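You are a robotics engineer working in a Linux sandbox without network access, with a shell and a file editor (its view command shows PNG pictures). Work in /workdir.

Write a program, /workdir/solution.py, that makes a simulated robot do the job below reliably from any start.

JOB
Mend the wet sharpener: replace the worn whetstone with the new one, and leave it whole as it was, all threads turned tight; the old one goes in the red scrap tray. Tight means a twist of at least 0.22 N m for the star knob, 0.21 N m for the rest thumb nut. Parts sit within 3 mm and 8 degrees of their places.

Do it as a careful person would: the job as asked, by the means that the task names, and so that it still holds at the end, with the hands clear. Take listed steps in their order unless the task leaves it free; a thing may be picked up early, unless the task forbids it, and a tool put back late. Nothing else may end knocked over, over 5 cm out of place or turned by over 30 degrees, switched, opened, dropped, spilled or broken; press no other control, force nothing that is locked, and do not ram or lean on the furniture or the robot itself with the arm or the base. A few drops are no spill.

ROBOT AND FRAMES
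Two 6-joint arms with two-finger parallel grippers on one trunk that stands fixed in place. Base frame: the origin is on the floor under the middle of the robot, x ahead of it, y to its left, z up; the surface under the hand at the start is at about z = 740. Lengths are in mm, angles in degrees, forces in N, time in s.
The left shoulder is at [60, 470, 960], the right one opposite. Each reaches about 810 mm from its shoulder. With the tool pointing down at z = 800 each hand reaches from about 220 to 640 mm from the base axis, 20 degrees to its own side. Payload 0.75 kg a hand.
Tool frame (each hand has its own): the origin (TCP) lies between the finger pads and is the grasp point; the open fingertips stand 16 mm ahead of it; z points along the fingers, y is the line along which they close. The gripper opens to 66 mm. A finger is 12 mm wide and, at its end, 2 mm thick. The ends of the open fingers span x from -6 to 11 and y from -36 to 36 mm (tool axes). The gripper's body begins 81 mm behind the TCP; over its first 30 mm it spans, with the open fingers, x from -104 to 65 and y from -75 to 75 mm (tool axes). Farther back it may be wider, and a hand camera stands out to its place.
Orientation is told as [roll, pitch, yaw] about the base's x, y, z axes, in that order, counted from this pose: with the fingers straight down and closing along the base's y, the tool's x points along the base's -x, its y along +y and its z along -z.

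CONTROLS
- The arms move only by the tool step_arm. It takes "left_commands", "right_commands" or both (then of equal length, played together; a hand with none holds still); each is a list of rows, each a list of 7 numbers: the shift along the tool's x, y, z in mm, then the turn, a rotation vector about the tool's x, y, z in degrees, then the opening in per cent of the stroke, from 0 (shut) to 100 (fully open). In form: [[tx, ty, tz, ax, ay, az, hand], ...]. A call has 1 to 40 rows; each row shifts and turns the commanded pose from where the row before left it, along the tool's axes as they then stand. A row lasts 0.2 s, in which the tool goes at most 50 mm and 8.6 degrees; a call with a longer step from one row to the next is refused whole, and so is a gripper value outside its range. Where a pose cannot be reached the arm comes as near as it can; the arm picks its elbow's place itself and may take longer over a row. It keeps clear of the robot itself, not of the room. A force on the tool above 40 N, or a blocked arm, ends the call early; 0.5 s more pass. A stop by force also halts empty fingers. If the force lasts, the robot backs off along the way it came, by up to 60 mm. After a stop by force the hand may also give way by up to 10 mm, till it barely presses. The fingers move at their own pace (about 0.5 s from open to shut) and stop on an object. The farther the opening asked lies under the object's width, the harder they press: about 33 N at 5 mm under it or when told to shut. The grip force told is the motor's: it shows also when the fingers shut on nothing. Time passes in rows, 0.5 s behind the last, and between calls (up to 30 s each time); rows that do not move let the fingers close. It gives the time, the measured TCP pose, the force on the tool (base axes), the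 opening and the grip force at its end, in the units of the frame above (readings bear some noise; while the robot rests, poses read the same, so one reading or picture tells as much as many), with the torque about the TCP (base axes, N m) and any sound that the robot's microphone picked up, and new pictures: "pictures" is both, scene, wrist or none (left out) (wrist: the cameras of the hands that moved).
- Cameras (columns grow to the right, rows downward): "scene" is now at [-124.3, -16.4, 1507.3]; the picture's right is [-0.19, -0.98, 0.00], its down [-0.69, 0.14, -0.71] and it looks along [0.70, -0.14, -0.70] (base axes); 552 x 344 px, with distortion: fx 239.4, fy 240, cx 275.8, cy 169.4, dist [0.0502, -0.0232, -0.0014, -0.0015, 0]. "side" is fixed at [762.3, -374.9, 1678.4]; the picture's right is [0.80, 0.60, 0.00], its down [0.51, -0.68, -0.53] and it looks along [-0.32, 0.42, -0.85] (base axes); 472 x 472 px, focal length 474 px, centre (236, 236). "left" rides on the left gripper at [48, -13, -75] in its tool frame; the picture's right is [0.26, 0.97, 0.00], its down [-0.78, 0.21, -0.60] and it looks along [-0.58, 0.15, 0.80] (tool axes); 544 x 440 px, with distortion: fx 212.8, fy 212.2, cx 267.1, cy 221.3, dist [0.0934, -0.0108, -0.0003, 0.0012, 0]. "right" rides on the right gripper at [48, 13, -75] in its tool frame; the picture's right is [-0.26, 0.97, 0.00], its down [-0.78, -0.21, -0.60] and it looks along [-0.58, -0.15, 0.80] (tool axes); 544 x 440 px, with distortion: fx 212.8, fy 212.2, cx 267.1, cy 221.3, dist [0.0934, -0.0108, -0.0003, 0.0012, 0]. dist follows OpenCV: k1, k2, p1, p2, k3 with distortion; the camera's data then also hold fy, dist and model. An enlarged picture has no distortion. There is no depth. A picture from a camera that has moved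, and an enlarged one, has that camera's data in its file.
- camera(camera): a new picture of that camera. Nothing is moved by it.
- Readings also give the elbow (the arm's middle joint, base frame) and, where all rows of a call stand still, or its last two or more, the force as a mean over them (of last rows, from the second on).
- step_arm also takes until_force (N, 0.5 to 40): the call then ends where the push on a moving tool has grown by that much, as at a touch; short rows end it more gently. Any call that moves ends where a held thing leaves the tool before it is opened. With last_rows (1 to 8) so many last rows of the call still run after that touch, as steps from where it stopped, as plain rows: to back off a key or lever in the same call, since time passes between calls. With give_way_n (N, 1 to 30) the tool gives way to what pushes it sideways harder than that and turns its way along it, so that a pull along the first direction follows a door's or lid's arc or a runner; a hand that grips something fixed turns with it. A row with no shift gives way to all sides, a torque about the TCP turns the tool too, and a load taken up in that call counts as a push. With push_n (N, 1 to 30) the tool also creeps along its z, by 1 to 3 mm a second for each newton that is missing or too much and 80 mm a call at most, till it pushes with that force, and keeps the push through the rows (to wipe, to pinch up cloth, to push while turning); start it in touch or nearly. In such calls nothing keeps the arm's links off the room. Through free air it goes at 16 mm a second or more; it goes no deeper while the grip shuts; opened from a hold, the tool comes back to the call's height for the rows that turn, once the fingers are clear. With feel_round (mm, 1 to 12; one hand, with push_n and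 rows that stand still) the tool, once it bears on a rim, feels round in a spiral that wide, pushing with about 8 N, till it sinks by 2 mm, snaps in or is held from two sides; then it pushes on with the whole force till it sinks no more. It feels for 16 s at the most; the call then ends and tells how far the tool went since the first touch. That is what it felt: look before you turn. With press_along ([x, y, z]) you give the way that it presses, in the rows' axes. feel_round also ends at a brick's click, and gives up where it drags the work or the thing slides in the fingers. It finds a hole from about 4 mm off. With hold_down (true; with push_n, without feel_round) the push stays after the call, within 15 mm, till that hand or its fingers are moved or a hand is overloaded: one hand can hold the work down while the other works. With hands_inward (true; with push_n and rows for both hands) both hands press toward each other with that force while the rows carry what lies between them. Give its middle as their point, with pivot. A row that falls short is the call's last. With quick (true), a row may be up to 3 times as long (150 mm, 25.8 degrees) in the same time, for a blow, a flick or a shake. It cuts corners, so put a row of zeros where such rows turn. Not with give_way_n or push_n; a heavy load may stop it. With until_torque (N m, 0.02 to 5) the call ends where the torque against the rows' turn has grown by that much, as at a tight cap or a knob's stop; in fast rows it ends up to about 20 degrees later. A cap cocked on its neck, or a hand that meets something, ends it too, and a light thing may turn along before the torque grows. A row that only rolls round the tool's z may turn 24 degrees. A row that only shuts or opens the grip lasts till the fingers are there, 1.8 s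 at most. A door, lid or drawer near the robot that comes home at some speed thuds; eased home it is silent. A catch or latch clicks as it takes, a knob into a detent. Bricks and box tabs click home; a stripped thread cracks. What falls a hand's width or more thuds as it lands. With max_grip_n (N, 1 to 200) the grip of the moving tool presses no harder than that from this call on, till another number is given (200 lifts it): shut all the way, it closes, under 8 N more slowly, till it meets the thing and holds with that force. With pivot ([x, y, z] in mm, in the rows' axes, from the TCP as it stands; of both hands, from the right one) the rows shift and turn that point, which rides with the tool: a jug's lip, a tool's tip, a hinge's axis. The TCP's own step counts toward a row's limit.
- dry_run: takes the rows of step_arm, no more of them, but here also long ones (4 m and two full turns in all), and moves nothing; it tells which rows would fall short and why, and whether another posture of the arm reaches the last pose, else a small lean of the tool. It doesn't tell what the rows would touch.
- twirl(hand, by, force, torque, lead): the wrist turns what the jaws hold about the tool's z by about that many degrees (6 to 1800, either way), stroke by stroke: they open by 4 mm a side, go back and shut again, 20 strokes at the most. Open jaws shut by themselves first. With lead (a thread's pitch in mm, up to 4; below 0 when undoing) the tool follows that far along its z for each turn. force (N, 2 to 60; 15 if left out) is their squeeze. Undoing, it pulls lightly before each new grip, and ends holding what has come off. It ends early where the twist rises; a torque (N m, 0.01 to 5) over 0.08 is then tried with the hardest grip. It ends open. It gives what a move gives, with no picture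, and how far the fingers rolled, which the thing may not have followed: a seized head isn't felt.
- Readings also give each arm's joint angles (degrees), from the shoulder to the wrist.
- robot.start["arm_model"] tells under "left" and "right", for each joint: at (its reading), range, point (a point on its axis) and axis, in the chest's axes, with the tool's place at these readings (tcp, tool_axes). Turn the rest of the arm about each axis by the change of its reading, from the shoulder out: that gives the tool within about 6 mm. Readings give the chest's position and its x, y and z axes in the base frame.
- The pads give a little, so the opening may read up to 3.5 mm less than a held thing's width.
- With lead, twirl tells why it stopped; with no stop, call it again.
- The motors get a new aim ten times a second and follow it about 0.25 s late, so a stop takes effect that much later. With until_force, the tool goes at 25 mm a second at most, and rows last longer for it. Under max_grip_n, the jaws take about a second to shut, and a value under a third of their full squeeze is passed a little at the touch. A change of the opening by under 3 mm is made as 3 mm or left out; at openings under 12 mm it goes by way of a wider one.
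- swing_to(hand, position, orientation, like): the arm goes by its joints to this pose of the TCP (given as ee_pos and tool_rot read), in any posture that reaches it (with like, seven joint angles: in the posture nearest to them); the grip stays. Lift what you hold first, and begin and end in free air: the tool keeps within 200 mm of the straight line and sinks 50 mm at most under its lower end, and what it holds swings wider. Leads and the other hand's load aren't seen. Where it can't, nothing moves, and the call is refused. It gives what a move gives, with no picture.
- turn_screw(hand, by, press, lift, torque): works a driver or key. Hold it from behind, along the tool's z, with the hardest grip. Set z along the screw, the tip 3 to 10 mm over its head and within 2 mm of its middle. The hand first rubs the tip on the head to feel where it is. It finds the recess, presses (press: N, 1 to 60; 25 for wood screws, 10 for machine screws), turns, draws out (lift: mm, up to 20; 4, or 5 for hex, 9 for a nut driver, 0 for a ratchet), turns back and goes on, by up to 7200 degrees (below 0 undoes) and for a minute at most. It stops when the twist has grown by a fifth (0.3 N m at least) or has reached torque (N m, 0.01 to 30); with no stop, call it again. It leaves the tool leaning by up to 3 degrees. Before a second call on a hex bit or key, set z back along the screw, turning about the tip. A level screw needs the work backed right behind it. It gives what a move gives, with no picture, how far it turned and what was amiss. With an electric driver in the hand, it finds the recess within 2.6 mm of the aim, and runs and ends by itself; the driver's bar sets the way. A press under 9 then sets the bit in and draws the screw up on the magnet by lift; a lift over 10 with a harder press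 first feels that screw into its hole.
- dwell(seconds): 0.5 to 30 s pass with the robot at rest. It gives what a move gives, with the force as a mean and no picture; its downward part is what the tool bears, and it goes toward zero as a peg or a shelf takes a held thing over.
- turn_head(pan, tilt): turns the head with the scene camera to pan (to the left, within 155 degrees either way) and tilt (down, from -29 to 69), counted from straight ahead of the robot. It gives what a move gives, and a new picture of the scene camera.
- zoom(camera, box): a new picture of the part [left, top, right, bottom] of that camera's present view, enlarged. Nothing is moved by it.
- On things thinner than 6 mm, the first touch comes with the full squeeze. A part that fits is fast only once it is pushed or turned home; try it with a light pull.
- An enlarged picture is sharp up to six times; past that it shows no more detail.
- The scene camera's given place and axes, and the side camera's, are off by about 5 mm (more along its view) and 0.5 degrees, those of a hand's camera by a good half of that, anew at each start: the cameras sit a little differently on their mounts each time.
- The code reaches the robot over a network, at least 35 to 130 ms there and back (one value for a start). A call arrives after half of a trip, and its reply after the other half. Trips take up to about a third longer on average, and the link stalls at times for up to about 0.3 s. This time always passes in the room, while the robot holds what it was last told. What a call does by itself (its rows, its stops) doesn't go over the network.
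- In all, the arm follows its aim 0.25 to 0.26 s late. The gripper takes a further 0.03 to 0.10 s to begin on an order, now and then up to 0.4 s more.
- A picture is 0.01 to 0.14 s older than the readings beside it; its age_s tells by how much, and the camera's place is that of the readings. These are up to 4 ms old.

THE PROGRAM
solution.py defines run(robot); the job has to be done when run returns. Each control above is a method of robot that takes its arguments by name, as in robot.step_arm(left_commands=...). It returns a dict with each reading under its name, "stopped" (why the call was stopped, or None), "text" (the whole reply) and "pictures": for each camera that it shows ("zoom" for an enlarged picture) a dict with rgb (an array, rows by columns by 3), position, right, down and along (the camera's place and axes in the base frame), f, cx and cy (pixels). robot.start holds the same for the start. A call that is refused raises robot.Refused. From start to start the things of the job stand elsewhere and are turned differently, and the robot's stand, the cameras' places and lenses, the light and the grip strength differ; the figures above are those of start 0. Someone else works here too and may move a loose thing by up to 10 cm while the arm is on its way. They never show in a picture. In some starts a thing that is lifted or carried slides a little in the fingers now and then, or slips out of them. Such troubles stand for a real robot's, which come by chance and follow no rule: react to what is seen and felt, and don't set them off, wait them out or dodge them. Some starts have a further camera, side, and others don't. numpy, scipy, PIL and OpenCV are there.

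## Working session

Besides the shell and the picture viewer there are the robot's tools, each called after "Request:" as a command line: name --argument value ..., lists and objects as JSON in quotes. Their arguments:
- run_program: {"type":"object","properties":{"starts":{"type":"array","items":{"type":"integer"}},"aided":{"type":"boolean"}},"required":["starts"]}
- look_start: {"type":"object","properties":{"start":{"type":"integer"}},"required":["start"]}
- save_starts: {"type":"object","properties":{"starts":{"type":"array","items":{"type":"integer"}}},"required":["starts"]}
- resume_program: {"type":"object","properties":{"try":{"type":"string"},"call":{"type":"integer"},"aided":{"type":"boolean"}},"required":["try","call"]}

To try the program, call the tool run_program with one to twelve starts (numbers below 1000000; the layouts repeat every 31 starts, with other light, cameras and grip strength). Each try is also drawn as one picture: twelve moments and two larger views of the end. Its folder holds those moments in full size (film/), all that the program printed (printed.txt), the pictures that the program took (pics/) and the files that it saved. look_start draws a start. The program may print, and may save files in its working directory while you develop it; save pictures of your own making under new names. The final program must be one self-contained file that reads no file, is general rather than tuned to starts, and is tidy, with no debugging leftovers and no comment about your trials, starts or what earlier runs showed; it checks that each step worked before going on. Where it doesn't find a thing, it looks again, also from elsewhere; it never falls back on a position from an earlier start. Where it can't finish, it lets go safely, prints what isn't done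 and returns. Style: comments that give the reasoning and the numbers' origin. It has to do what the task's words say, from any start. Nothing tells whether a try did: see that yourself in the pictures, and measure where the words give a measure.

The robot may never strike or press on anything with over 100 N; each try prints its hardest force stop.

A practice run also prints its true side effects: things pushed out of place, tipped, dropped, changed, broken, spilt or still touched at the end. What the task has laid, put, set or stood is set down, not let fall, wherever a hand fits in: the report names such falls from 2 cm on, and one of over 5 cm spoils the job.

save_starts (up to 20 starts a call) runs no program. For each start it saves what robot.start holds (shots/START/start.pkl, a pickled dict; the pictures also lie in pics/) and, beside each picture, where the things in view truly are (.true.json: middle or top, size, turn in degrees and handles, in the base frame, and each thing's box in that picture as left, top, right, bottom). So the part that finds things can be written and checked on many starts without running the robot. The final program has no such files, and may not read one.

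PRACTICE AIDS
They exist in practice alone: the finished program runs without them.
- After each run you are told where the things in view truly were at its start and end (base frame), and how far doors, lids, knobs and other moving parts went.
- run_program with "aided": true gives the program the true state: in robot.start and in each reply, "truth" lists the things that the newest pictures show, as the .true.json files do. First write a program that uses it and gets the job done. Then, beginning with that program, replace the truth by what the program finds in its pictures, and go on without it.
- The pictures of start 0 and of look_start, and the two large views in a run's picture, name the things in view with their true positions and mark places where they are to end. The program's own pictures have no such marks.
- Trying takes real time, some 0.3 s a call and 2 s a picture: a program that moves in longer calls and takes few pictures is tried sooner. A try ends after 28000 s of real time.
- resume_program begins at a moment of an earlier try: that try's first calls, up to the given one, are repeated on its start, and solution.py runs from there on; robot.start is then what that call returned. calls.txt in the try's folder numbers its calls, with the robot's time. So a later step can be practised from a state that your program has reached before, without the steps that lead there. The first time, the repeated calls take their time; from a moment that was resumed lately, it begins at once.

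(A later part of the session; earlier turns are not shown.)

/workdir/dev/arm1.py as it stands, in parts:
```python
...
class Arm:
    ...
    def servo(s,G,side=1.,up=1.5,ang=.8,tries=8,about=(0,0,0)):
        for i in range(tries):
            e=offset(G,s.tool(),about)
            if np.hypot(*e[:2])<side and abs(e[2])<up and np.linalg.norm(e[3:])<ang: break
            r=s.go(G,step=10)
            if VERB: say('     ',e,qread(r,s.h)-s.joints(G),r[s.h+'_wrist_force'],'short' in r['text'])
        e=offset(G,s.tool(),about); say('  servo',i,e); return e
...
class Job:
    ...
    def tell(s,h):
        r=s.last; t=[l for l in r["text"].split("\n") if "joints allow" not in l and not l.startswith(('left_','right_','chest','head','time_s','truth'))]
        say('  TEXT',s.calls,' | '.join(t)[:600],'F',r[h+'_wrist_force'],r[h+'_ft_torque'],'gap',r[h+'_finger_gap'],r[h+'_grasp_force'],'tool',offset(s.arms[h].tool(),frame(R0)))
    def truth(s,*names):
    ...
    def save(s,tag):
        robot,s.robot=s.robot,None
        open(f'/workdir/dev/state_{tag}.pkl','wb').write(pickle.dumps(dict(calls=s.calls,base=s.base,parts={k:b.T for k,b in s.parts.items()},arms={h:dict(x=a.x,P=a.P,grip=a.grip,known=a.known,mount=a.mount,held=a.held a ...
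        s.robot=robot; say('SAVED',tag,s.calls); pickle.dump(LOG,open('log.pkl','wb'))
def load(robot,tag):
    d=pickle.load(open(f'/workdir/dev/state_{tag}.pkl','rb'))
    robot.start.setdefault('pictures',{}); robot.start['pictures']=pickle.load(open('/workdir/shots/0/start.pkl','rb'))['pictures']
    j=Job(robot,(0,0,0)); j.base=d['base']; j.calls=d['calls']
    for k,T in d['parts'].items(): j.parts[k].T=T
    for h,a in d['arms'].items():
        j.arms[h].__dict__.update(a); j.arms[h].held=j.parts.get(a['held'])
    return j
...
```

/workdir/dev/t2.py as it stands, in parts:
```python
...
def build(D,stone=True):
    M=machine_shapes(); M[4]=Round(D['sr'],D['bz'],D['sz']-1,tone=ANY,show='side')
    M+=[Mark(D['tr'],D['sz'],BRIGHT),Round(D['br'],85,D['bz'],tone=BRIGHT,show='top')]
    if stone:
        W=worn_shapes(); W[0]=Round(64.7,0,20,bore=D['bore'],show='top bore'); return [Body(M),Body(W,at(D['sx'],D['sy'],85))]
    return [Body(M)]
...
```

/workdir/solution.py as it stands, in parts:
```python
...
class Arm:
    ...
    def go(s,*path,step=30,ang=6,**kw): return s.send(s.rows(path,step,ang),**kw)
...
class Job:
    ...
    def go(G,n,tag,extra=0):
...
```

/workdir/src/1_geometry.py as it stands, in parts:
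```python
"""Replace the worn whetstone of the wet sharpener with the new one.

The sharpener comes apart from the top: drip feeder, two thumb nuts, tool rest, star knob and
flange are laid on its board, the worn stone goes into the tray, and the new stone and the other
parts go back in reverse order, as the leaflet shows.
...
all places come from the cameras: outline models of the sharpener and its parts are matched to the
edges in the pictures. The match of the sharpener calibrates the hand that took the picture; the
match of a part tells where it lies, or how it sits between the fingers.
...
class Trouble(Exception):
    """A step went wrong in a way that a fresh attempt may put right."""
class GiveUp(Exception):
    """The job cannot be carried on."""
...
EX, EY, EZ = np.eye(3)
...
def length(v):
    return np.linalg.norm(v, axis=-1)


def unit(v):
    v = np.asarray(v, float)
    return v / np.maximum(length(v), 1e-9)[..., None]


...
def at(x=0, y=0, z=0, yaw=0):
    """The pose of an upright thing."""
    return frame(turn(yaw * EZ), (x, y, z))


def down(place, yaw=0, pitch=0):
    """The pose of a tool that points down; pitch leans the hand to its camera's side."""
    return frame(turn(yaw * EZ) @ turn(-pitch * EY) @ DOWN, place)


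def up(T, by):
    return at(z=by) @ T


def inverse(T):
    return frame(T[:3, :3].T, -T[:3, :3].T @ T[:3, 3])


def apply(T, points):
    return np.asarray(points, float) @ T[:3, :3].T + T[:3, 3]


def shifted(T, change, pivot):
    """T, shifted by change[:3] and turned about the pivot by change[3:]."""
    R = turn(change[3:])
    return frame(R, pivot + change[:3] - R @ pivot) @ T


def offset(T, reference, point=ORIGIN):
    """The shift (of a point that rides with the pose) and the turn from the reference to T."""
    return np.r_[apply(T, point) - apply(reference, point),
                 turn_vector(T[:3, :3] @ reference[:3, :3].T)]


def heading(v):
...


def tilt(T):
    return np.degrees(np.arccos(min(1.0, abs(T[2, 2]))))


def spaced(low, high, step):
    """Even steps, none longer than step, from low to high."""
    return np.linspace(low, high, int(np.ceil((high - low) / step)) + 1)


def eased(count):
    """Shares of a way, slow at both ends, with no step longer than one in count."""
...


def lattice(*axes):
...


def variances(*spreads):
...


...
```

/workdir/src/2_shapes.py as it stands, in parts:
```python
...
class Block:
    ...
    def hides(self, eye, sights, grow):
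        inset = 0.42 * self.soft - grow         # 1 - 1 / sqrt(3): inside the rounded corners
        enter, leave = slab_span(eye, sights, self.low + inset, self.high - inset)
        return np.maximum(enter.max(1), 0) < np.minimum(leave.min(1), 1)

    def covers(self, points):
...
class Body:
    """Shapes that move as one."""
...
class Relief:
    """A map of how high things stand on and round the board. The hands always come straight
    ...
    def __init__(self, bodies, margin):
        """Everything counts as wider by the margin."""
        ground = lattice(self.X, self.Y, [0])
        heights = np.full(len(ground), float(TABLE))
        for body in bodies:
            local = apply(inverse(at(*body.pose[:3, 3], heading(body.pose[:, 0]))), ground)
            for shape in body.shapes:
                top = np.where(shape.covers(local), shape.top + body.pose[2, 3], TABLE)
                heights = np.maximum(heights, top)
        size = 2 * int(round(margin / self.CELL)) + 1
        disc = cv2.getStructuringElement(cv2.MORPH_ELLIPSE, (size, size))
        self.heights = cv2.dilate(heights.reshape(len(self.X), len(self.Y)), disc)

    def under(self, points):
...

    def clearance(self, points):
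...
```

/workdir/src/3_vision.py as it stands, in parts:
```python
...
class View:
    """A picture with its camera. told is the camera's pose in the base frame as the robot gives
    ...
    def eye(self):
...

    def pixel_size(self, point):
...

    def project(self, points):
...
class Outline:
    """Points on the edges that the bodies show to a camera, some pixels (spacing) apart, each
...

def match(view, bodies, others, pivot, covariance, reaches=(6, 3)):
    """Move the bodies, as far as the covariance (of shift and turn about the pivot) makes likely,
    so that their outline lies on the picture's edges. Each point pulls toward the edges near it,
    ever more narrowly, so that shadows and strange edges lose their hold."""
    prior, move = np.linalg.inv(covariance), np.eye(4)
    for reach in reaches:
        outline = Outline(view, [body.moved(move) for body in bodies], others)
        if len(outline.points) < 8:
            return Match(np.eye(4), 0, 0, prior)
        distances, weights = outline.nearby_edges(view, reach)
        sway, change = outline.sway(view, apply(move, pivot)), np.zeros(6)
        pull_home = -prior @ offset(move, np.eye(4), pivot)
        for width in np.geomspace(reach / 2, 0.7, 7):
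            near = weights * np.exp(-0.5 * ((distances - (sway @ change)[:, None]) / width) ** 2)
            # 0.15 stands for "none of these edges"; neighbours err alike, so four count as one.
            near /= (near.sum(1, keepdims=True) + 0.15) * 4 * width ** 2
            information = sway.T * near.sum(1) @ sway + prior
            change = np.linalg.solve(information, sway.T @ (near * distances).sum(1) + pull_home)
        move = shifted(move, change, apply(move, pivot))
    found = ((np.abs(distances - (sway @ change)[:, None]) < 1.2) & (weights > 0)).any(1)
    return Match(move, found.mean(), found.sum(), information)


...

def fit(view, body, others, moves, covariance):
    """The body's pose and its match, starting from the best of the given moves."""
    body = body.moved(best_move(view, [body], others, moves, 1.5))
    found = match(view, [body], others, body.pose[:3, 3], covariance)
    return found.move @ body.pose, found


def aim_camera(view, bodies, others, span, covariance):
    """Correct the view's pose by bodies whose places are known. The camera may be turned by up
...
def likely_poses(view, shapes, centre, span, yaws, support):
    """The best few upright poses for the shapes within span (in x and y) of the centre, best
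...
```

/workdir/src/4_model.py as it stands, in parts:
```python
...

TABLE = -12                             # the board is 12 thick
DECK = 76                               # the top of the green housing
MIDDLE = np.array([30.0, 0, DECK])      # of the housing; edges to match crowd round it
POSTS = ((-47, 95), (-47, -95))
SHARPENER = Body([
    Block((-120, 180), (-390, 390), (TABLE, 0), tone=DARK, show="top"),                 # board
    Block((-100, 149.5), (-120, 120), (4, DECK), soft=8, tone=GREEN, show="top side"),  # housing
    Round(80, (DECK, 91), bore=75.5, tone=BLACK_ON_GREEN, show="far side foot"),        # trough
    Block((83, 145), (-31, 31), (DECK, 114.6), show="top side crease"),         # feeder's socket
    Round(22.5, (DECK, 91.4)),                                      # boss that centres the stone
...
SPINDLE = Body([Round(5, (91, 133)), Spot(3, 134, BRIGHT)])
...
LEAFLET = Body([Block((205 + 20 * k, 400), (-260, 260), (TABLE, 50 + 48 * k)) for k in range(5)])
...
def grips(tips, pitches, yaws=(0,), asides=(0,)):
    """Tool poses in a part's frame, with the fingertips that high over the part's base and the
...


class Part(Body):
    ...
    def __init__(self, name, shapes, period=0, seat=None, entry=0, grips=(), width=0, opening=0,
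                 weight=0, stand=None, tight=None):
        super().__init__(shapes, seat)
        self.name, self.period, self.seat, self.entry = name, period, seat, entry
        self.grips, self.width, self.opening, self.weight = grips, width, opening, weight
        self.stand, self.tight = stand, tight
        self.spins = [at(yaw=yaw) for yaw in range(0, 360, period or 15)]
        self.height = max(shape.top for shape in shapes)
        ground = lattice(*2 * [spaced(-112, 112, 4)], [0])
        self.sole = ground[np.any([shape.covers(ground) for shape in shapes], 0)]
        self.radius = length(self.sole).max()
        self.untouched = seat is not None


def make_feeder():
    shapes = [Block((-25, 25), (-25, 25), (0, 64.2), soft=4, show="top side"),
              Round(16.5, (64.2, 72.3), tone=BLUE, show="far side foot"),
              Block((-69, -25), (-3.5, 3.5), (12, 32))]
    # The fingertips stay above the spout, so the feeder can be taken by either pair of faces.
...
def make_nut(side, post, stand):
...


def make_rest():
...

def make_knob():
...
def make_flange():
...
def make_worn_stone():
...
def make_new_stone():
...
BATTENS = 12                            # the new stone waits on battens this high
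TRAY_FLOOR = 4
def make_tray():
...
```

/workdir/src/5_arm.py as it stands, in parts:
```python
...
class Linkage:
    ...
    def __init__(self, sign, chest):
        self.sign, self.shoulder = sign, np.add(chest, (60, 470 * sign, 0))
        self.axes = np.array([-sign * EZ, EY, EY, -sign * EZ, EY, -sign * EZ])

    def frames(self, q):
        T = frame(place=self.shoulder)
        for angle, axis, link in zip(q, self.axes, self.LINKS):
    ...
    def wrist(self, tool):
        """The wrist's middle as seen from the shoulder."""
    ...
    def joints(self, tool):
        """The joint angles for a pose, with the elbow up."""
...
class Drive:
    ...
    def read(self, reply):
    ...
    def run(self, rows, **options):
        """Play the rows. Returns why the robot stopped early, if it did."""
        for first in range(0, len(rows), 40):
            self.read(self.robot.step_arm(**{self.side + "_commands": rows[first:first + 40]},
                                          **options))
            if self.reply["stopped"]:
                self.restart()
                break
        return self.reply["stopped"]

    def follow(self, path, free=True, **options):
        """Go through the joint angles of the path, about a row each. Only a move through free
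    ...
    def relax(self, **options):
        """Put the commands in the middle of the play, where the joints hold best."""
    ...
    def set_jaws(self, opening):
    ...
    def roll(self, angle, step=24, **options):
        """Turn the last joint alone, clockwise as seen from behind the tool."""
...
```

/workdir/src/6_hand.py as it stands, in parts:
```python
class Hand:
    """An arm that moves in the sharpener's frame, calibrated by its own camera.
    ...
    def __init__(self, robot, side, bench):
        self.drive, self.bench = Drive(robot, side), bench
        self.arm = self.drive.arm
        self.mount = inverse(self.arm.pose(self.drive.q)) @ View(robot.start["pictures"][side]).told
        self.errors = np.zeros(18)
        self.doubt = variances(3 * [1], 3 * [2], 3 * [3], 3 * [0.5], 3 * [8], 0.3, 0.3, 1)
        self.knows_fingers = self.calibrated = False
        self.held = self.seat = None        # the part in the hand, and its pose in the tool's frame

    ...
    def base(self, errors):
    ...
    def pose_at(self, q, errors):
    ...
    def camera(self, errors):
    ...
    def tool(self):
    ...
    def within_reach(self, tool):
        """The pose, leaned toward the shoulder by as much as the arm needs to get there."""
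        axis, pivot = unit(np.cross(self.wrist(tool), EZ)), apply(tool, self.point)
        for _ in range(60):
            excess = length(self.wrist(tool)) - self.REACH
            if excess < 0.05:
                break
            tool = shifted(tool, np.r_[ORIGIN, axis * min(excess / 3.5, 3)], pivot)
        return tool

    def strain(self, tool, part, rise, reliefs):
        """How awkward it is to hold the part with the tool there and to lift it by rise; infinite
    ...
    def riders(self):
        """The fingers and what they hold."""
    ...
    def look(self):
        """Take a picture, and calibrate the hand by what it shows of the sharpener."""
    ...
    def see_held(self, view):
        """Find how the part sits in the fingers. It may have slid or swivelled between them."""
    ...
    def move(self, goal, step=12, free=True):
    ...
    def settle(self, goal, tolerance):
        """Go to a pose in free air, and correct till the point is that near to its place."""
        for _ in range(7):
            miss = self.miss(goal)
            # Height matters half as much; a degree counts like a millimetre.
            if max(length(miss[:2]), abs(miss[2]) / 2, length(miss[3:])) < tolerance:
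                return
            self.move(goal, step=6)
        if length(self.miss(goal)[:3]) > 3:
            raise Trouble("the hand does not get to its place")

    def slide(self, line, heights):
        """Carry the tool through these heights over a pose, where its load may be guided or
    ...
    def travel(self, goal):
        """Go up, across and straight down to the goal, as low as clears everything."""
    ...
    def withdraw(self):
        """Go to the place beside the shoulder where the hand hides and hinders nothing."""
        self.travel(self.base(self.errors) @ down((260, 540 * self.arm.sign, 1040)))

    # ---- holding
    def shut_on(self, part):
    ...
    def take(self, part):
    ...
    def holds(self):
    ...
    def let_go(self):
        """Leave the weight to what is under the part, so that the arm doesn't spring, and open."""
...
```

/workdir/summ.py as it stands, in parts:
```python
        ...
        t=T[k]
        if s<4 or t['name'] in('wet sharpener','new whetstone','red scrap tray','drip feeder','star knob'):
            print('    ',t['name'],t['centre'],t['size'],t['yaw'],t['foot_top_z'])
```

```bash
cd /workdir && sed -i 's/self\.seat/self.inhand/g' src/6_hand.py && python3 - <<'E'
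s=open('/workdir/src/6_hand.py').read()
s=s.replace("        self.held = self.inhand = None        # the part in the hand, and its pose in the tool's frame","        self.held = self.inhand = None      # the part in the hand, and its pose in the tool's frame")
s=s.replace('''        axis, pivot = unit(np.cross(self.wrist(tool), EZ)), apply(tool, self.point)
''','''        axis = self.bench.robot_base[:3, :3] @ unit(np.cross(self.wrist(tool), EZ))
        pivot = apply(tool, self.point)
''')
s=s.replace('''        for _ in range(7):
            miss = self.miss(goal)
            # Height matters half as much; a degree counts like a millimetre.
            if max(length(miss[:2]), abs(miss[2]) / 2, length(miss[3:])) < tolerance:
                return
            self.move(goal, step=6)
        if length(self.miss(goal)[:3]) > 3:
            raise Trouble("the hand does not get to its place")
''','''        for count in range(8):
            miss = self.miss(goal)
            # Height matters half as much; a degree counts like a millimetre.
            if max(length(miss[:2]), abs(miss[2]) / 2, length(miss[3:])) < tolerance:
                return
            if count > 2 and length(miss[:3]) > 5:
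                raise Trouble("something holds the hand back")
            self.move(goal, step=6)
''')
s=s.replace('''        self.travel(self.base(self.errors) @ down((260, 540 * self.arm.sign, 1040)))
''','''        self.travel(self.pose_at(self.arm.idle, self.errors))
''').replace('''        """Go to the place beside the shoulder where the hand hides and hinders nothing."""
''','')
open('/workdir/src/6_hand.py','w').write(s)
s=open('/workdir/src/5_arm.py').read()
s=s.replace('''-sign * EZ, EY, -sign * EZ])
''','''-sign * EZ, EY, -sign * EZ])
        # Here, ahead of its shoulder, the hand neither hides the board nor hinders the other.
        self.idle = self.joints(down(self.shoulder + (200, 70 * sign, 80)))
''')
open('/workdir/src/5_arm.py','w').write(s)
s=open('/workdir/src/2_shapes.py').read()
s=s.replace('''        return np.maximum(enter.max(1), 0) < np.minimum(leave.min(1), 1)
''','''        return (np.maximum(enter.max(1), 0) < np.minimum(leave.min(1), 1)) & np.isinf(self.wall)
''')
open('/workdir/src/2_shapes.py','w').write(s)
E
cat > src/7_bench.py <<'E'
# ------------------------------------------------------------------------------------ the bench

class Bench:
    """What is known of the sharpener and the loose things round it."""

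    def __init__(self, robot):
        self.robot = robot
        self.robot_base = self.scene = None     # the base frame's pose; the head's plain picture
        self.feeder, self.rest = make_feeder(), make_rest()
        self.nuts = [make_nut("left", POSTS[0], (-94, 198)), make_nut("right", POSTS[1], (-94, 238))]
        self.knob, self.flange = make_knob(), make_flange()
        self.worn, self.new, self.tray = make_worn_stone(), make_new_stone(), make_tray()
        self.parts = [self.feeder, *self.nuts, self.rest, self.knob, self.flange, self.worn,
                      self.new, self.tray]
        self.fixtures = [SHARPENER, LEAFLET]

    def lying(self, but):
        return [part for part in self.parts if part is not but and part.pose is not None]

    def landmarks(self):
        return [SHARPENER, SPINDLE, *(part for part in self.parts if part.untouched)]

    def relief(self, but, margin, more=()):
        return Relief([*self.fixtures, *more, *self.lying(but)], margin)

    def stands(self, part, sign):
        """Free places for the part on the board or the housing, each with a price for its
        distance from the part's usual stand on that side."""
        usual = np.array([part.stand[0], sign * part.stand[1], 0])
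        spots = usual + lattice(spaced(-240, 240, 8), spaced(-200, 200, 8), [0])
        ground, margins, found = self.relief(part, 0), self.relief(part, 7), []
        spots[:, 2] = ground.under(spots)
        spots = spots[np.isin(spots[:, 2], (0, DECK))]
        distances = length((spots - usual)[:, :2])
        for index in np.argsort(distances):
            for yaw in (0, 90, 180, 270) if part.period == 360 else (0,):
                pose = at(*spots[index], yaw)
                sole, level = apply(pose, part.sole), pose[2, 3]
                if margins.clearance(sole) >= 0 and (ground.under(sole) == level).mean() > 0.85:
                    found += [(distances[index] / 3, pose @ spin) for spin in part.spins]
            if len(found) > 60 * len(part.spins):
                break
        return found

    # ---- finding things

    def find_sharpener(self):
        """Fix the sharpener's frame by the head's camera. The robot faces the table, so the
        search covers what the arms can reach, with the board at about the height of the table."""
        for pan, tilt_down in ((0, 50), (20, 45), (-20, 55)):
            view = View(self.robot.turn_head(pan=pan, tilt=tilt_down)["pictures"]["scene"])
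            guesses = likely_poses(view, SHARPENER.shapes, np.array([430, 0, BOARD_HEIGHT]),
                                   (180, 330), range(-24, 25, 6), lambda places: BOARD_HEIGHT)
            pose, found = max((fit(view, Body(SHARPENER.shapes, guess), [], [np.eye(4)],
                                   variances(10, 10, 5, 0.4, 0.4, 3)) for guess in guesses),
                              key=lambda result: result[1].count)
            if found.share < 0.4:
                continue
            self.scene, self.robot_base = view, inverse(pose)
            view.pose = self.robot_base @ view.told
            close = self.overview(MIDDLE, (200, 420))
            found = aim_camera(close, self.landmarks(), [], 1, variances(3 * [5], 3 * [0.4]))
            if found.share > 0.45:
                self.robot_base = close.pose @ inverse(close.told)
                return
        raise GiveUp("the sharpener is not to be seen")

    def overview(self, centre, span):
        """An enlarged picture from the head, of the table within span of the centre."""
        corners = self.scene.project(centre * (1, 1, 0) + span_corners(span))
        box = np.clip([corners.min(0), corners.max(0)], 0, self.scene.size).astype(int)
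        view = View(self.robot.zoom(camera="scene", box=box.ravel().tolist())["pictures"]["zoom"])
        view.pose = self.robot_base @ view.told
        return view

    def locate(self, view, part, riders=()):
        """Find the part within some millimetres of where it is believed to be."""
        place = part.pose[:3, 3]
        yaws = spaced(-36, 36, 9) if part.period == 72 else (-4, 0, 4) if part.period else (0,)
        moves = [shifted(np.eye(4), np.array([x, y, z, 0, 0, yaw]), place)
                 for x, y, z, yaw in lattice(*2 * [spaced(-6, 6, 1.5)], (-3, 0, 3), yaws)]
        return self.accept(part, *fit(view, part, self.cover(part, riders), moves,
                                      variances(3, 3, 3, 2, 2, 4 if part.period else 0.1)), 0.65)

    def search(self, view, part, centre, span, riders=(), raised=0):
        """Find the part anywhere within span of the centre, resting on what lies there."""
        relief, others = self.relief(part, 0.4 * min(part.radius, 30)), self.cover(part, riders)
        step = np.clip(np.degrees(4 * view.pixel_size(centre) / part.radius), 4, 15)
        guesses = likely_poses(view, part.shapes, centre, span, np.arange(0, part.period or 1, step),
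                               lambda places: relief.under(places) + raised)
        covariance = variances(6, 6, 6, 4, 4, 5 if part.period else 0.1)
        results = [fit(view, Body(part.shapes, guess), others, [np.eye(4)], covariance, (9, 5, 3))
                   for guess in guesses]
        return bool(results) and self.accept(part, *max(results, key=lambda r: r[1].count), 0.55)

    def cover(self, part, riders):
        return [*riders, SHARPENER, SPINDLE, *self.lying(part)]

    @staticmethod
    def accept(part, pose, found, share):
        if found.share < share or found.count < 14:
            return False
        # A slight tilt is the match's error: the part stands on something level.
        part.pose = pose if tilt(pose) > 3 else at(*pose[:3, 3], heading(pose[:, 0]))
        return True

    def search_board(self, part, raised=0):
        """Look for the part from the head, on each half of the board and the table round it."""
        sides = (1, -1) if part.pose is None or part.pose[1, 3] > 0 else (-1, 1)
        for centre in (np.array([20.0, 220 * side, 0]) for side in sides):
            if self.search(self.overview(centre, (210, 260)), part, centre, (180, 230), (), raised):
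                return
        raise Trouble(f"the {part.name} is not to be seen")


E
cat > src/8_job.py <<'E'
# -------------------------------------------------------------------------------------- the job

PITCH = 1.25        # of the M8 threads
LOOSE = 7           # a nut or the knob is free, and rests on its thread's start, this far up
STROKE = 288        # four lobes of the knob; the wrist has 350 degrees
# A bore catches its pin from about 1.2 mm off. After a miss, the aim goes round in two rings.
RETRIES = [(0, 0), (0, 0), *((r * np.cos(a), r * np.sin(a)) for r, count in ((1.3, 4), (2.4, 6))
                             for a in np.arange(count) * 2 * np.pi / count)]


class Job:
    def __init__(self, robot):
        self.bench = Bench(robot)
        self.hands = [Hand(robot, side, self.bench) for side in ("left", "right")]
        self.hand = None        # the one over the board; the other waits

    def steps(self):
        """The steps in the leaflet's order, as (words, method, arguments)."""
        bench = self.bench
        yield "find the sharpener", self.survey
        for thing, raised in ((bench.tray, 0), (bench.new, BATTENS)):
            yield f"find the {thing.name}", bench.search_board, thing, raised
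        for hand in self.hands:
            yield f"calibrate the {hand.drive.side} hand", self.calibrate, hand
        in_the_way = [bench.feeder, *bench.nuts, bench.rest, bench.knob, bench.flange]
        for part in in_the_way:
            yield f"take off the {part.name}", self.lay_aside, part
        yield "put the worn stone in the scrap tray", self.scrap, bench.worn
        for part in [bench.new, *reversed(in_the_way)]:
            yield f"fit the {part.name}", self.refit, part
            if part.tight:
                yield f"tighten the {part.name}", self.tighten, part

    def persist(self, words, method, *arguments):
        for attempt in range(6):
            try:
                if attempt:
                    self.recover()
                return method(*arguments)
            except Trouble as trouble:
                print(f"Trying to {words}: {trouble}.")
        raise GiveUp("no attempt worked")

    def recover(self):
        """Get the hand clear after a trouble, and lay aside what it holds for a fresh grip."""
        hand = self.hand
        if hand is None:
            return
        if hand.held and not hand.holds():
            hand.let_go()
        if hand.held:
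            self.put(hand.held, self.stands(hand.held))
        else:
            hand.drive.set_jaws(max(hand.drive.opening, hand.drive.gap + 8))
            hand.move(up(hand.tool, 30), free=False)

    def finish(self):
        """Leave both hands empty and clear of the work."""
        hand = self.hand
        if hand and (hand.held or hand.drive.opening == 0):
            self.persist("let go", self.recover)
        self.use(None)

    # ---- getting ready

    def survey(self):
        for drive in (hand.drive for hand in self.hands):
            way = drive.arm.idle - drive.q
            drive.follow([drive.q + share * way for share in eased(np.abs(way).max() / 4)])
        self.bench.find_sharpener()

    def use(self, hand):
        if self.hand not in (None, hand):
            self.hand.withdraw()
        self.hand = hand

    def calibrate(self, hand):
        """Look at the sharpener from well above it. Turning the hand between the looks tells the
        errors of the arm from those of the camera's mount."""
        self.use(hand)
        for x, y, z, yaw in ((-80, 100, 235, -35), (-90, 20, 220, 25), (-10, 140, 215, -90)):
            hand.travel(down((x, y * hand.arm.sign, z), yaw * hand.arm.sign))
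            hand.look()
        if not (hand.calibrated and hand.knows_fingers):
            raise Trouble("its camera does not make out the sharpener and the fingers")

    # ---- choosing hand, grip and place
    # Places are given as a function of the hand: a list of prices and poses, cheapest first.

    def stands(self, part):
        return lambda hand: self.bench.stands(part, hand.arm.sign)

    def reliefs(self, part):
        return [self.bench.relief(part, margin) for margin in (2, 9)]

    def best_place(self, hand, part, grip, places, reliefs):
        best, choice = np.inf, None
        for price, pose in places:
            if price > best:
                break
            price += hand.strain(pose @ grip, part, part.guided(pose) + 6, reliefs)
            if price < best:
                best, choice = price, pose
        return best, choice

    def plan(self, part, places):
        """The hand, and its pose in the part's frame, that best take the part to one of the
        places; None if neither hand reaches both ends."""
        reliefs, best, choice = self.reliefs(part), np.inf, None
        starts = [(0, part.pose @ spin) for spin in part.spins]
        for hand in self.hands:
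            ends = places(hand)
            for grip in part.grips:
                price, start = self.best_place(hand, part, grip, starts, reliefs)
                if price < best:
                    price += self.best_place(hand, part, grip, ends, reliefs)[0]
                    price += hand is not self.hand
                if price < best:
                    best, choice = price, (hand, inverse(part.pose) @ start @ grip)
        return choice

    # ---- carrying

    def find(self, part):
        """Find the part with the hand's camera. If it has been moved or has fallen, look round
        for it from higher up, and at last from the head."""
        hand, bench = self.hand, self.bench
        if bench.locate(hand.look(), part, hand.riders()):
            return
        centre = part.pose[:3, 3]
        hand.move(up(hand.tool, 70))
        view = hand.look()
        if (bench.locate(view, part, hand.riders())
                or bench.search(view, part, centre, (110, 110), hand.riders())):
            return
        hand.withdraw()
        bench.search_board(part)

    def hover(self, part, places):
        """Bring a hand over the part, till it lies where the grip was planned. Returns that."""
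        for _ in range(4):
            choice = self.plan(part, places)
            if choice is None:
                return None
            hand, grip = choice
            self.use(hand)
            hand.drive.opening = part.opening
            above = up(part.pose @ grip, part.height + 12)
            hand.travel(above)
            self.find(part)
            if (length(hand.miss(up(part.pose @ grip, part.height + 12)).reshape(2, 3)) < 9).all():
                return grip
        raise Trouble("it does not lie where it was seen")

    def pick(self, part, places):
        """Take the part and lift it free. False if no hand can take it to the places."""
        if part.tight and part.guided(part.pose):
            self.undo(part)
        grip = self.hover(part, places)
        if grip is None:
            return False
        hand = self.hand
        hand.settle(up(part.pose @ grip, part.height + 6), 1.5)
        if not hand.slide(part.pose @ grip, spaced(part.height + 6, 4, 12)[1:]):
            raise Trouble("the fingers came down on something")
        if not self.bench.locate(hand.look(), part, hand.riders()):
            raise Trouble("it is not between the fingers")
        hand.settle(part.pose @ grip, 0.9)
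        hand.take(part)
        start = hand.tool
        if not hand.slide(start, spaced(0, part.guided(part.pose) + 7, 5)[1:]):
            hand.move(start, free=False)
            hand.let_go()
            raise Trouble("it does not come free")
        return True

    def put(self, part, places):
        """Set the held part down at the best of the places, and see where it has come to lie."""
        hand = self.hand
        _, place = self.best_place(hand, part, inverse(hand.inhand), places(hand),
                                   self.reliefs(part))
        if place is None:
            raise Trouble("the hand cannot get it there as it holds it")
        depth = part.guided(place)
        hand.travel(up(place @ inverse(hand.inhand), depth + 14))
        hand.see_held(hand.look())
        for retry in RETRIES:
            aim = at(*retry) @ place
            hand.settle(up(aim @ inverse(hand.inhand), depth + 5), 1.5)
            if depth:
                hand.see_held(hand.look())
                hand.settle(up(aim @ inverse(hand.inhand), depth + 4), 0.6)
            # The last step presses lightly, so that the part surely stands before it is let go.
            line = aim @ inverse(hand.inhand)
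            hand.slide(line, spaced(depth + 4, -1.5, 3.5)[1:])
            if hand.miss(line)[2] > (-2.5 if depth else -4):
                break
            hand.slide(hand.tool, spaced(0, hand.miss(line)[2] + depth + 6, 5)[1:])
        else:
            raise Trouble("it does not go down into its place")
        hand.let_go()
        hand.slide(hand.tool, (6, part.height + 12))
        self.find(part)

    def carry(self, part, places):
        if not self.pick(part, places):
            # One hand puts it down beside the sharpener, where the other can reach it.
            if not (self.pick(part, self.stands(part)) and not self.put(part, self.stands(part))
                    and self.pick(part, places)):
                raise GiveUp(f"neither hand can bring the {part.name} to its place")
        self.put(part, places)

    def lay_aside(self, part):
        if part.untouched or part.guided(part.pose) or part.pose[2, 3] > DECK + 4:
            self.carry(part, self.stands(part))

    def scrap(self, part):
        tray = self.bench.tray
        self.carry(part, lambda hand: [(0, up(tray.pose, TRAY_FLOOR) @ spin) for spin in part.spins])
        inside = apply(inverse(tray.pose), part.pose[:3, 3])
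        if np.abs(inside[:2]).max() > 26 or tilt(part.pose) > 6:
            raise Trouble("it does not lie flat in the tray")

    def refit(self, part):
        place = up(part.seat, LOOSE if part.tight else 0)
        self.carry(part, lambda hand: [(0, place @ spin) for spin in part.spins])
        miss = offset(part.pose, place)
        if length(miss[:3]) > 2.8 or tilt(part.pose) > 4 or part.period == 360 and abs(miss[5]) > 6:
            raise Trouble("it does not sit in its place")

    # ---- threads

    def over_thread(self, part):
        """Bring a hand round the part, with its wrist in the middle of its range. Returns the
        tool's pose there; it is the same at any height of the part, as the pads are long enough."""
        centre = up(part.seat, part.grips[0][2, 3])[:3, 3]
        hand = min(self.hands, key=lambda h: length(h.wrist(down(centre))) + 10 * (h is not self.hand))
        self.use(hand)
        hand.drive.opening = part.opening

        def axis():
            yaws = heading(part.pose[:, 0]) + 90 + np.arange(0, 360, 36)
            poses = [hand.within_reach(down(centre, yaw)) for yaw in yaws]
            return min(poses, key=lambda pose: abs(hand.joints(pose)[5]))

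        hand.travel(up(axis(), part.height + 12))
        self.find(part)
        if length((part.pose - part.seat)[:2, 3]) > 3 or tilt(axis()) > 4:
            raise Trouble("it is not on its thread, or the hand cannot stand over it")
        hand.settle(up(axis(), part.height + 8), 1.5)
        if not hand.slide(axis(), spaced(part.height + 8, 2, 12)[1:]):
            raise Trouble("the fingers came down on something")
        hand.look()
        part.untouched = False
        return axis()

    def wind(self, axis, angle):
        """Turn the open hand to that angle about the thread, and centre it there."""
        hand = self.hand
        hand.drive.roll(hand.arm.sign * (hand.drive.q - hand.joints(axis))[5] + angle)
        hand.settle(axis @ at(yaw=angle), 1.0)

    def stroke(self, part, axis, way, **options):
        """One turn of the wrist with the part. Tells whether the twist ended it."""
        drive = self.hand.drive
        self.wind(axis, -way * STROKE / 2)
        self.hand.shut_on(part)
        stopped = drive.roll(way * STROKE, **options)
        drive.set_jaws(part.opening)
        return stopped

    def risen(self, part, axis):
        """How far the part stands over its seat, as seen from just above it."""
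        self.wind(axis, 0)
        self.hand.slide(axis, (6, part.height + 12))
        self.find(part)
        return part.pose[2, 3] - part.seat[2, 3]

    def undo(self, part):
        axis = self.over_thread(part)
        turns = max(0, part.seat[2, 3] + LOOSE - part.pose[2, 3]) / PITCH + 0.7
        for _ in range(int(np.ceil(turns * 360 / STROKE))):
            self.stroke(part, axis, -1)
        part.pose = at(*part.seat[:3, 3] + LOOSE * EZ, heading(part.pose[:, 0]))
        if self.risen(part, axis) < LOOSE - 1.5:
            raise Trouble("it has not come up its thread")

    def tighten(self, part):
        axis = self.over_thread(part)
        hand, drive = self.hand, self.hand.drive
        # A stop comes a quarter of a second late, so the last turn before the seat goes slowly.
        # In quick rows the wrist's own drag can show as 0.12 N m.
        quick = ((part.pose - part.seat)[2, 3] / PITCH - 0.8) * 360 / STROKE
        for count in range(int(quick) + 5):
            if self.stroke(part, axis, 1, step=24 if count + 1 < quick else 8, until_torque=0.22):
                break
        # Grip afresh with room to turn on, a whole number of the knob's lobes back.
        angle = hand.arm.sign * (hand.joints(axis) - drive.q)[5]
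        self.wind(axis, angle % 72 - 72)
        drive.roll(-6)
        drive.roll(6, step=2)
        friction, twists = drive.twist, []
        hand.shut_on(part)
        # The twist grows by about 0.02 N m a degree, till the pads slip at about 0.35.
        while len(twists) < 25 and max(twists, default=0) < 1.5 * part.tight:
            drive.roll(2)
            twists.append(friction - drive.twist)
        drive.relax()
        drive.set_jaws(part.opening)
        part.pose = at(*part.seat[:3, 3], heading(part.pose[:, 0]))
        if abs(self.risen(part, axis)) > 1.5 or max(twists) < 1.15 * part.tight:
            raise Trouble("it is not tight on its seat")


def run(robot):
    job = Job(robot)
    steps = list(job.steps())
    try:
        while steps:
            job.persist(*steps[0])
            steps.pop(0)
    except (GiveUp, robot.Refused) as reason:
        print(f"Giving up: {reason}. Not done: {'; '.join(step[0] for step in steps)}.")
    try:
        job.finish()
    except (GiveUp, Trouble, robot.Refused) as reason:
        print(f"The hand is not clear of the work: {reason}.")
E
python3 - <<'E'
s=open('/workdir/src/4_model.py').read()
s=s.replace('''        self.untouched = seat is not None
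''','''        self.untouched = seat is not None

    def guided(self, pose):
        """How far the part has to rise from that pose to be clear of its spindle or socket."""
        beside, over = length((pose - self.seat)[:2, 3]), (pose - self.seat)[2, 3]
        return max(0, self.entry - over) if beside < 15 else 0
''')
s=s.replace('''TABLE = -12                             # the board is 12 thick
''','''TABLE = -12                             # the board is 12 thick
BOARD_HEIGHT = 740 - TABLE              # over the floor; the table's height is given as 740
''')
open('/workdir/src/4_model.py','w').write(s)
s=open('/workdir/src/3_vision.py').read()
s=s.replace('''def fit(view, body, others, moves, covariance):''','''def fit(view, body, others, moves, covariance, reaches=(6, 3)):''').replace('''body.pose[:3, 3], covariance)
    return found.move''','''body.pose[:3, 3], covariance, reaches)
    return found.move''').replace("covariance, reaches=(6, 3)):\n    \"\"\"Move the bodies","covariance, reaches):\n    \"\"\"Move the bodies")
open('/workdir/src/3_vision.py','w').write(s)
s=open('/workdir/src/7_bench.py').read()
s=s.replace('''        corners = self.scene.project(centre * (1, 1, 0) + span_corners(span))
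''','''        corners = self.scene.project(centre * (1, 1, 0) + lattice(*zip(-np.array(span), span), (0, 90)))
''')
open('/workdir/src/7_bench.py','w').write(s)
s=open('/workdir/src/1_geometry.py').read()
s=s.replace("np.ceil((high - low) / step)","np.ceil(abs(high - low) / step)")
open('/workdir/src/1_geometry.py','w').write(s)
E
cat > build.sh <<'E'
#!/bin/bash
# ./build.sh [dev files] : final program, plus optional debug hooks
cat src/[1-8]_*.py "$@" > solution.py
E
chmod +x build.sh; ./build.sh; python3 -c "import solution"; wc solution.py
```

```text
 1579  9297 74430 solution.py
```

```bash
cd /workdir && wc src/* && mkdir -p t && cat > t/common.py <<'E'
import sys,pickle,json,time,glob,os
sys.dont_write_bytecode=True
exec(''.join(open(f).read() for f in sorted(glob.glob('/workdir/src/[1-8]_*.py'))))
from PIL import Image,ImageDraw
np.set_printoptions(precision=2,suppress=True,linewidth=200)
def draw(rgb,view,bodies,others=(),zoom=2,col=(255,0,255),im=None):
    if im is None: im=cv2.resize(rgb,None,fx=zoom,fy=zoom,interpolation=cv2.INTER_CUBIC)
    o=Outline(view,bodies,list(others),spacing=3)
    for u,t in zip(o.pixels,o.tones):
        q=np.round((u+.5)*zoom-.5).astype(int); im[max(q[1],0):q[1]+max(1,int(zoom)//2+1),max(q[0],0):q[0]+max(1,int(zoom)//2+1)]=col if t.any() else (0,255,255)
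    return im
def sheet(ims,cols,out='/workdir/v/a.png',labels=None):
    w=max(i.shape[1] for i in ims);h=max(i.shape[0] for i in ims); W=Image.new('RGB',(w*cols,h*((len(ims)+cols-1)//cols)))
    for k,i in enumerate(ims):
        i=Image.fromarray(i)
        if labels: ImageDraw.Draw(i).text((4,4),str(labels[k]),fill=(255,255,0))
        W.paste(i,(k%cols*w,k//cols*h))
    W.save(out)
def start(n):
    s=pickle.load(open(f'/workdir/shots/{n}/start.pkl','rb')); T=json.load(open(f'/workdir/shots/{n}/pics/000_side.true.json'))['things']
    c=[t for t in T if t['name']=='stone flange'][0]['centre']; return s,np.array([c[0],c[1],752.])
class Fake:
    Refused=KeyError
    def __init__(s,start): s.start=start
E
cat > t/scene.py <<'E'
exec(open('/workdir/t/common.py').read())
for n in range(40):
    s,c=start(n); view=View(s['pictures']['scene']); t=time.time()
    g=likely_poses(view,SHARPENER.shapes,np.array([430,0,752.]),(180,330),range(-24,25,6),lambda p:752)
    pose,f=max((fit(view,Body(SHARPENER.shapes,x),[],[np.eye(4)],variances(10,10,5,.4,.4,3)) for x in g),key=lambda r:r[1].count)
    print(n,offset(pose,at(*c)),round(f.share,2),f.count,round(time.time()-t,1))
E
python3 t/scene.py
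```

```text
  129   592  4042 src/1_geometry.py
  240  1435 10767 src/2_shapes.py
  204  1455 11145 src/3_vision.py
  160  1094  8202 src/4_model.py
  181  1100  8959 src/5_arm.py
  223  1194 10355 src/6_hand.py
  115   734  6432 src/7_bench.py
  327  1693 14528 src/8_job.py
 1579  9297 74430 total
0 [-0.98 -7.14  0.11 -0.47 -0.19 -0.34] 0.78 165 1.1
1 [ 7.91 -4.66  3.51 -0.36 -0.04 -0.04] 0.73 147 1.1
2 [ 2.22 -5.96 -7.23 -0.25  0.14 -0.09] 0.77 173 1.2
3 [ 0.85  5.45 -7.99 -0.3   0.15 -0.11] 0.73 143 0.8
4 [-2.5  -6.06  4.53 -0.36 -0.17 -0.42] 0.81 182 1.3
5 [ 3.8  -8.4  -2.11 -0.18  0.07  0.17] 0.68 136 1.2
6 [  3.71   4.79 -11.77   0.11  -0.03   0.43] 0.72 135 0.7
7 [10.17 -2.6  -2.47 -0.29 -0.09 -0.19] 0.8 180 1.2
8 [ 7.12  7.58 -5.03  0.21 -0.14  0.01] 0.73 171 1.7
9 [ 2.17  9.84 -6.01  0.35 -0.05 -0.11] 0.81 192 1.3
10 [-10.19   0.83  -2.92   0.15   0.01  -0.07] 0.7 131 0.8
11 [-0.15  7.83 -2.95  0.08 -0.02 -0.35] 0.8 181 1.1
12 [14.08 -0.43 -3.89 -0.16 -0.13  0.27] 0.77 175 1.1
13 [ 0.77  1.06 -4.68 -0.11  0.04 -0.12] 0.77 149 0.7
14 [-1.57  2.41 -8.67 -0.01  0.16  0.1 ] 0.7 150 1.1
15 [  2.64  -6.72 -18.56   0.14   0.16  -0.66] 0.75 166 1.4
16 [ 0.88 -1.73 -2.78 -0.08 -0.04 -0.52] 0.79 186 1.1
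17 [  8.53  -9.44 -10.61  -0.45   0.02  -0.34] 0.78 157 0.7
18 [-5.78 -9.45 -4.97 -0.26 -0.   -0.8 ] 0.74 150 0.8
19 [ 3.97  5.58 -4.74  0.04 -0.04  0.73] 0.71 129 0.8
20 [ 9.54 -9.28  0.45 -0.35 -0.1  -0.33] 0.75 152 0.8
21 [-5.86  4.54  0.26 -0.16  0.09 -0.04] 0.79 172 1.1
22 [10.06 -4.77  2.6  -0.14 -0.23 -0.54] 0.77 171 1.2
23 [ 4.96 -8.73  2.22 -0.08 -0.04 -0.23] 0.7 132 0.7
24 [-0.88  5.88 -2.43  0.05 -0.08 -0.32] 0.81 162 0.7
25 [ 0.21 -4.38 -6.86 -0.16  0.2  -0.45] 0.79 187 1.5
26 [-4.01  1.82 -4.24 -0.28  0.01  0.17] 0.79 152 0.8
27 [-0.88 -2.3  -6.6  -0.27 -0.01  0.01] 0.76 186 1.7
28 [13.03  1.15 -4.15 -0.21 -0.06  0.39] 0.72 155 1.1
29 [  4.03 -10.5   -0.42  -0.38  -0.21  -0.61] 0.83 171 0.8
30 [18.38 -1.56 -6.42 -0.09  0.01  0.78] 0.72 123 0.7
31 [ 6.46  3.75  2.01 -0.18 -0.07 -0.33] 0.79 152 0.7
32 [-0.76  2.79 -0.24 -0.06  0.18  1.12] 0.71 140 0.8
33 [-3.47 -4.91 -0.37 -0.21 -0.02 -0.21] 0.71 151 1.0
34 [ 4.91  2.26 -1.19 -0.07  0.07 -0.24] 0.77 172 1.1
35 [-9.95  6.98 -0.01 -0.08  0.06 -0.04] 0.76 148 0.7
36 [ 6.28 -0.8   5.73  0.14 -0.11 -0.6 ] 0.75 155 1.1
37 [11.    6.61 -1.36  0.24  0.06  0.29] 0.71 158 1.4
38 [ 9.    2.2  -4.74 -0.07 -0.25  0.09] 0.82 208 1.6
39 [ -1.41   0.48 -12.03  -0.21   0.08   0.14] 0.8 187 1.5
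```

```bash
cd /workdir && python3 - <<'E'
s=open('/workdir/src/7_bench.py').read()
s=s.replace('''        self.robot_base = self.scene = None     # the base frame's pose; the head's plain picture
''','''        # The base frame's pose: level, and as the head's camera with its mounting error has it.
        self.robot_base = self.head_base = None
        self.scene = None
''')
s=s.replace('''            self.scene, self.robot_base = view, inverse(pose)
            view.pose = self.robot_base @ view.told
''','''            self.scene, self.head_base = view, inverse(pose)
            view.pose = self.head_base @ view.told
''')
s=s.replace('''                self.robot_base = close.pose @ inverse(close.told)
                return
''','''                self.head_base = close.pose @ inverse(close.told)
                self.robot_base = inverse(upright(inverse(self.head_base)))
                return
''')
s=s.replace("        view.pose = self.robot_base @ view.told\n        return view","        view.pose = self.head_base @ view.told\n        return view")
s=s.replace("at(*pose[:3, 3], heading(pose[:, 0]))","upright(pose)")
open('/workdir/src/7_bench.py','w').write(s)
s=open('/workdir/src/1_geometry.py').read()
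s=s.replace('''def tilt(T):''','''def upright(T):
    return at(*T[:3, 3], heading(T[:, 0]))


def tilt(T):''')
open('/workdir/src/1_geometry.py','w').write(s)
s=open('/workdir/src/2_shapes.py').read()
s=s.replace("inverse(at(*body.pose[:3, 3], heading(body.pose[:, 0])))","inverse(upright(body.pose))")
open('/workdir/src/2_shapes.py','w').write(s)
s=open('/workdir/src/6_hand.py').read()
s=s.replace("3 * [8], 0.3, 0.3, 1)","3 * [10], 0.2, 0.2, 1)")
open('/workdir/src/6_hand.py','w').write(s)
E
cat > dev/hooks.py <<'E'


# ================= DEBUG HOOKS
import pickle as _pk, time as _time, traceback as _tb, io as _io
np.set_printoptions(precision=2, suppress=True, linewidth=220)
RESUME=None; UNTIL=None; VERB=0
class D: calls=0; log=[]; truth=[]; origin=None; job=None; pic=None; t=0; last=None; fits=[]
def say(*a): print(f'{D.calls:4d}',*[np.round(x,2) if isinstance(x,(np.ndarray,float)) else x for x in a],flush=True)
class Spy:
    def __init__(s,robot): s._r=robot; s.start=robot.start; s.Refused=robot.Refused
    def __getattr__(s,name):
        def call(**kw):
            r=getattr(s._r,name)(**kw); D.calls+=1; D.t=r.get('time_s',D.t); D.last=r
            if r.get('pictures'):
                D.truth=r.get('truth') or []; D.pic=list(r['pictures'].values())[0]
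            if r['stopped']: say('STOPPED',r['stopped'])
            odd=[l for l in r['text'].split('\n') if l and 'joints allow' not in l and not l.startswith(('left_','right_','chest','head','time_s','truth','stops so far','stopped'))]
            if odd and name=='step_arm' and not r.get('pictures'): say('TEXT',' | '.join(odd)[:300])
            return r
        return call
NAMES={'drip feeder':'drip feeder','left thumb nut':'rest thumb nut','right thumb nut':'rest thumb nut','tool rest':'tool rest','star knob':'star knob','stone flange':'stone flange','worn stone':'worn whetstone','new stone':'new whetstone','scrap tray':'red scrap tray'}
def vs_truth(part,pose):
    if D.origin is None: return ''
    c=apply(pose,(-22 if 'feeder' in part.name else 0,0,part.height/2))
    T=[t for t in D.truth if t['name']==NAMES[part.name] and 'centre' in t]
    if not T: return 'no truth'
    t=min(T,key=lambda t:length(t['centre']-D.origin-c))
    e=c-(t['centre']-D.origin)
    return f"err {e.round(1)} yaw {heading(pose[:,0]):.1f}/{t['yaw']+90} tilt {tilt(pose):.1f}/{t['tilt']}"+(' BAD' if length(e)>4 else '')
def wrap(cls,name):
    def deco(f):
        old=getattr(cls,name); setattr(cls,name,lambda *a,**k:f(old,*a,**k))
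    return deco
_match=match
def match(*a,**k):
    m=_match(*a,**k); D.fits.append(m); return m
def keep(kind,view,hand=None):
    b=D.job.bench; pic=dict(D.pic); buf=_io.BytesIO()
    pic['rgb']=cv2.imencode('.png',pic['rgb'])[1]
    D.log.append(dict(call=D.calls,kind=kind,pic=pic,pose=view.pose.copy(),truth=D.truth,origin=D.origin,parts={p.name:(p.pose,p.untouched) for p in b.parts},
        **(dict(tool=hand.tool,gap=hand.drive.gap,held=hand.held and hand.held.name,inhand=hand.inhand,side=hand.drive.side,q=hand.drive.q) if hand else {})))
@wrap(Hand,'look')
def _(old,h):
    was=h.camera(h.errors); knew=h.knows_fingers; v=old(h); m=D.fits[-1]
    if not knew: say('  fingers',D.fits[-2].share,D.fits[-2].count,h.errors[6:12])
    say('  look',h.drive.side[0],float(m.share),m.count,'innov',offset(m.move,np.eye(4),apply(h.tool,h.point)),'at',apply(h.tool,h.point).round(0)); keep('look',v,h); return v
@wrap(Hand,'see_held')
def _(old,h,v):
    was=h.inhand
    try: old(h,v)
    finally:
        m=D.fits[-1]; say('  held',h.held.name,float(m.share),m.count,offset(h.inhand,was),vs_truth(h.held,h.tool@h.inhand)); D.log[-1]['inhand2']=h.inhand
@wrap(Bench,'overview')
def _(old,b,*a):
    v=old(b,*a); keep('zoom',v); return v
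_accept=Bench.accept
def _acc(part,pose,found,share):
    was=part.pose; ok=_accept(part,pose,found,share)
    say('  seen' if ok else '  UNSEEN',part.name,float(found.share),found.count,pose[:3,3],vs_truth(part,pose)); D.log[-1].setdefault('seen',[]).append((part.name,pose,ok)); return ok
Bench.accept=staticmethod(_acc)
@wrap(Hand,'settle')
def _(old,h,goal,tol):
    n=D.calls; first=h.miss(goal)
    try: old(h,goal,tol)
    finally:
        if D.calls>n and (VERB or tol!=1.0 or D.calls>n+3): say('  settle',D.calls-n,'tol',tol,first[:3],'->',h.miss(goal))
@wrap(Hand,'slide')
def _(old,h,line,heights):
    out=[]; ok=True
    for z in heights:
        ok=old(h,line,[z]); e=h.miss(up(line,z)); out.append(f'{z:.0f}:({e[0]:.1f},{e[1]:.1f},{e[2]:.1f})')
        if not ok: break
    say('  slide',ok,*out,'rot',h.miss(up(line,z))[3:],'F',h.drive.reply[h.drive.side+'_wrist_force']); return ok
@wrap(Hand,'travel')
def _(old,h,goal):
    old(h,goal); say('  travel',goal[:3,3].round(0),'tilt',round(tilt(goal)),'yaw',round(heading(-goal[:,0])),'miss',h.miss(goal),'bias',h.drive.bias,'play',h.drive.extra_play)
@wrap(Hand,'take')
def _(old,h,part):
    old(h,part); say('  took',part.name,h.drive.gap,h.drive.reply[h.drive.side+'_grasp_force'],h.inhand[:3,3])
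@wrap(Drive,'roll')
def _(old,d,angle,step=24,**k):
    r=old(d,angle,step,**k)
    if abs(angle)<10 or r: say('   roll',angle,'q5',d.q[5],'twist',float(d.twist),'gap',d.gap)
    return r
@wrap(Drive,'follow')
def _(old,d,path,free=True,**k):
    q0=d.q; old(d,path,free,**k); D.moves.append((D.calls,d.side,q0,path[-1],d.q,free,d.weight,d.load_point,d.bias.copy(),d.extra_play.copy(),d.arm.joints(d.command),len(path)))
D.moves=[]
def snapshot(job):
    b=job.bench
    return dict(calls=D.calls,origin=D.origin,start=D.start,hand=job.hands.index(job.hand) if job.hand else None,bench={k:getattr(b,k) for k in('robot_base','head_base')},
      scene=b.scene and {k:v for k,v in b.scene.__dict__.items() if k!='lab'},parts=[(p.pose,p.untouched) for p in b.parts],
      hands=[({k:v for k,v in h.__dict__.items() if k not in('drive','bench','arm','held')},{k:v for k,v in h.drive.__dict__.items() if k not in('robot','arm','reply')}) for h in job.hands])
def restore(job,s):
    b=job.bench; b.__dict__.update(s['bench']); b.scene=View.__new__(View); b.scene.__dict__.update(s['scene'])
    for p,(pose,u) in zip(b.parts,s['parts']): p.pose,p.untouched=pose,u
    for h,(a,d) in zip(job.hands,s['hands']): h.__dict__.update(a); h.drive.__dict__.update(d)
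    job.hand=None if s['hand'] is None else job.hands[s['hand']]; D.calls=s['calls']; D.origin=s['origin']
class Halt(Exception): pass
@wrap(Job,'steps')
def _(old,job):
    D.job=job; steps=list(old(job)); D.index={s[0]:i for i,s in enumerate(steps)}
    if RESUME: restore(job,D.saved); steps=steps[D.saved['step']:]
    return steps
@wrap(Job,'persist')
def _(old,job,words,*a):
    i=D.index.get(words)
    if i is not None:
        _pk.dump({**snapshot(job),'step':i},open(f'ck{i}.pkl','wb'))
        if UNTIL is not None and i>=UNTIL: raise Halt
    say('=====',i,words,'t',D.t,'wall',round(_time.time()-D.t0)); return old(job,words,*a)
_run=run
def run(robot):
    D.t0=_time.time(); spy=Spy(robot)
    if RESUME: D.saved=_pk.load(open('/workdir/runs/'+RESUME,'rb')); spy.start=D.saved['start']
    D.start={k:v for k,v in spy.start.items() if k!='truth'}; D.start['pictures']={k:{**p,'rgb':p['rgb'][:8,:8]} for k,p in spy.start['pictures'].items()}
    for t in ([] if RESUME else robot.start.get('truth') or []):
        if t['name']=='wet sharpener': D.origin=np.array([t['centre'][0]-25,t['centre'][1],752.])
    try: (globals().get('EXPERIMENT') or _run)(spy)
    except Halt: pass
    except Exception: print(_tb.format_exc())
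    say('END t',D.t,'wall',round(_time.time()-D.t0)); _pk.dump(D.log,open('log.pkl','wb')); _pk.dump(D.moves,open('moves.pkl','wb'))
E
echo 'UNTIL=6; VERB=1' > dev/opt.py; ./build.sh dev/hooks.py dev/opt.py; python3 -c "import solution"
```

```text
(no output)
```

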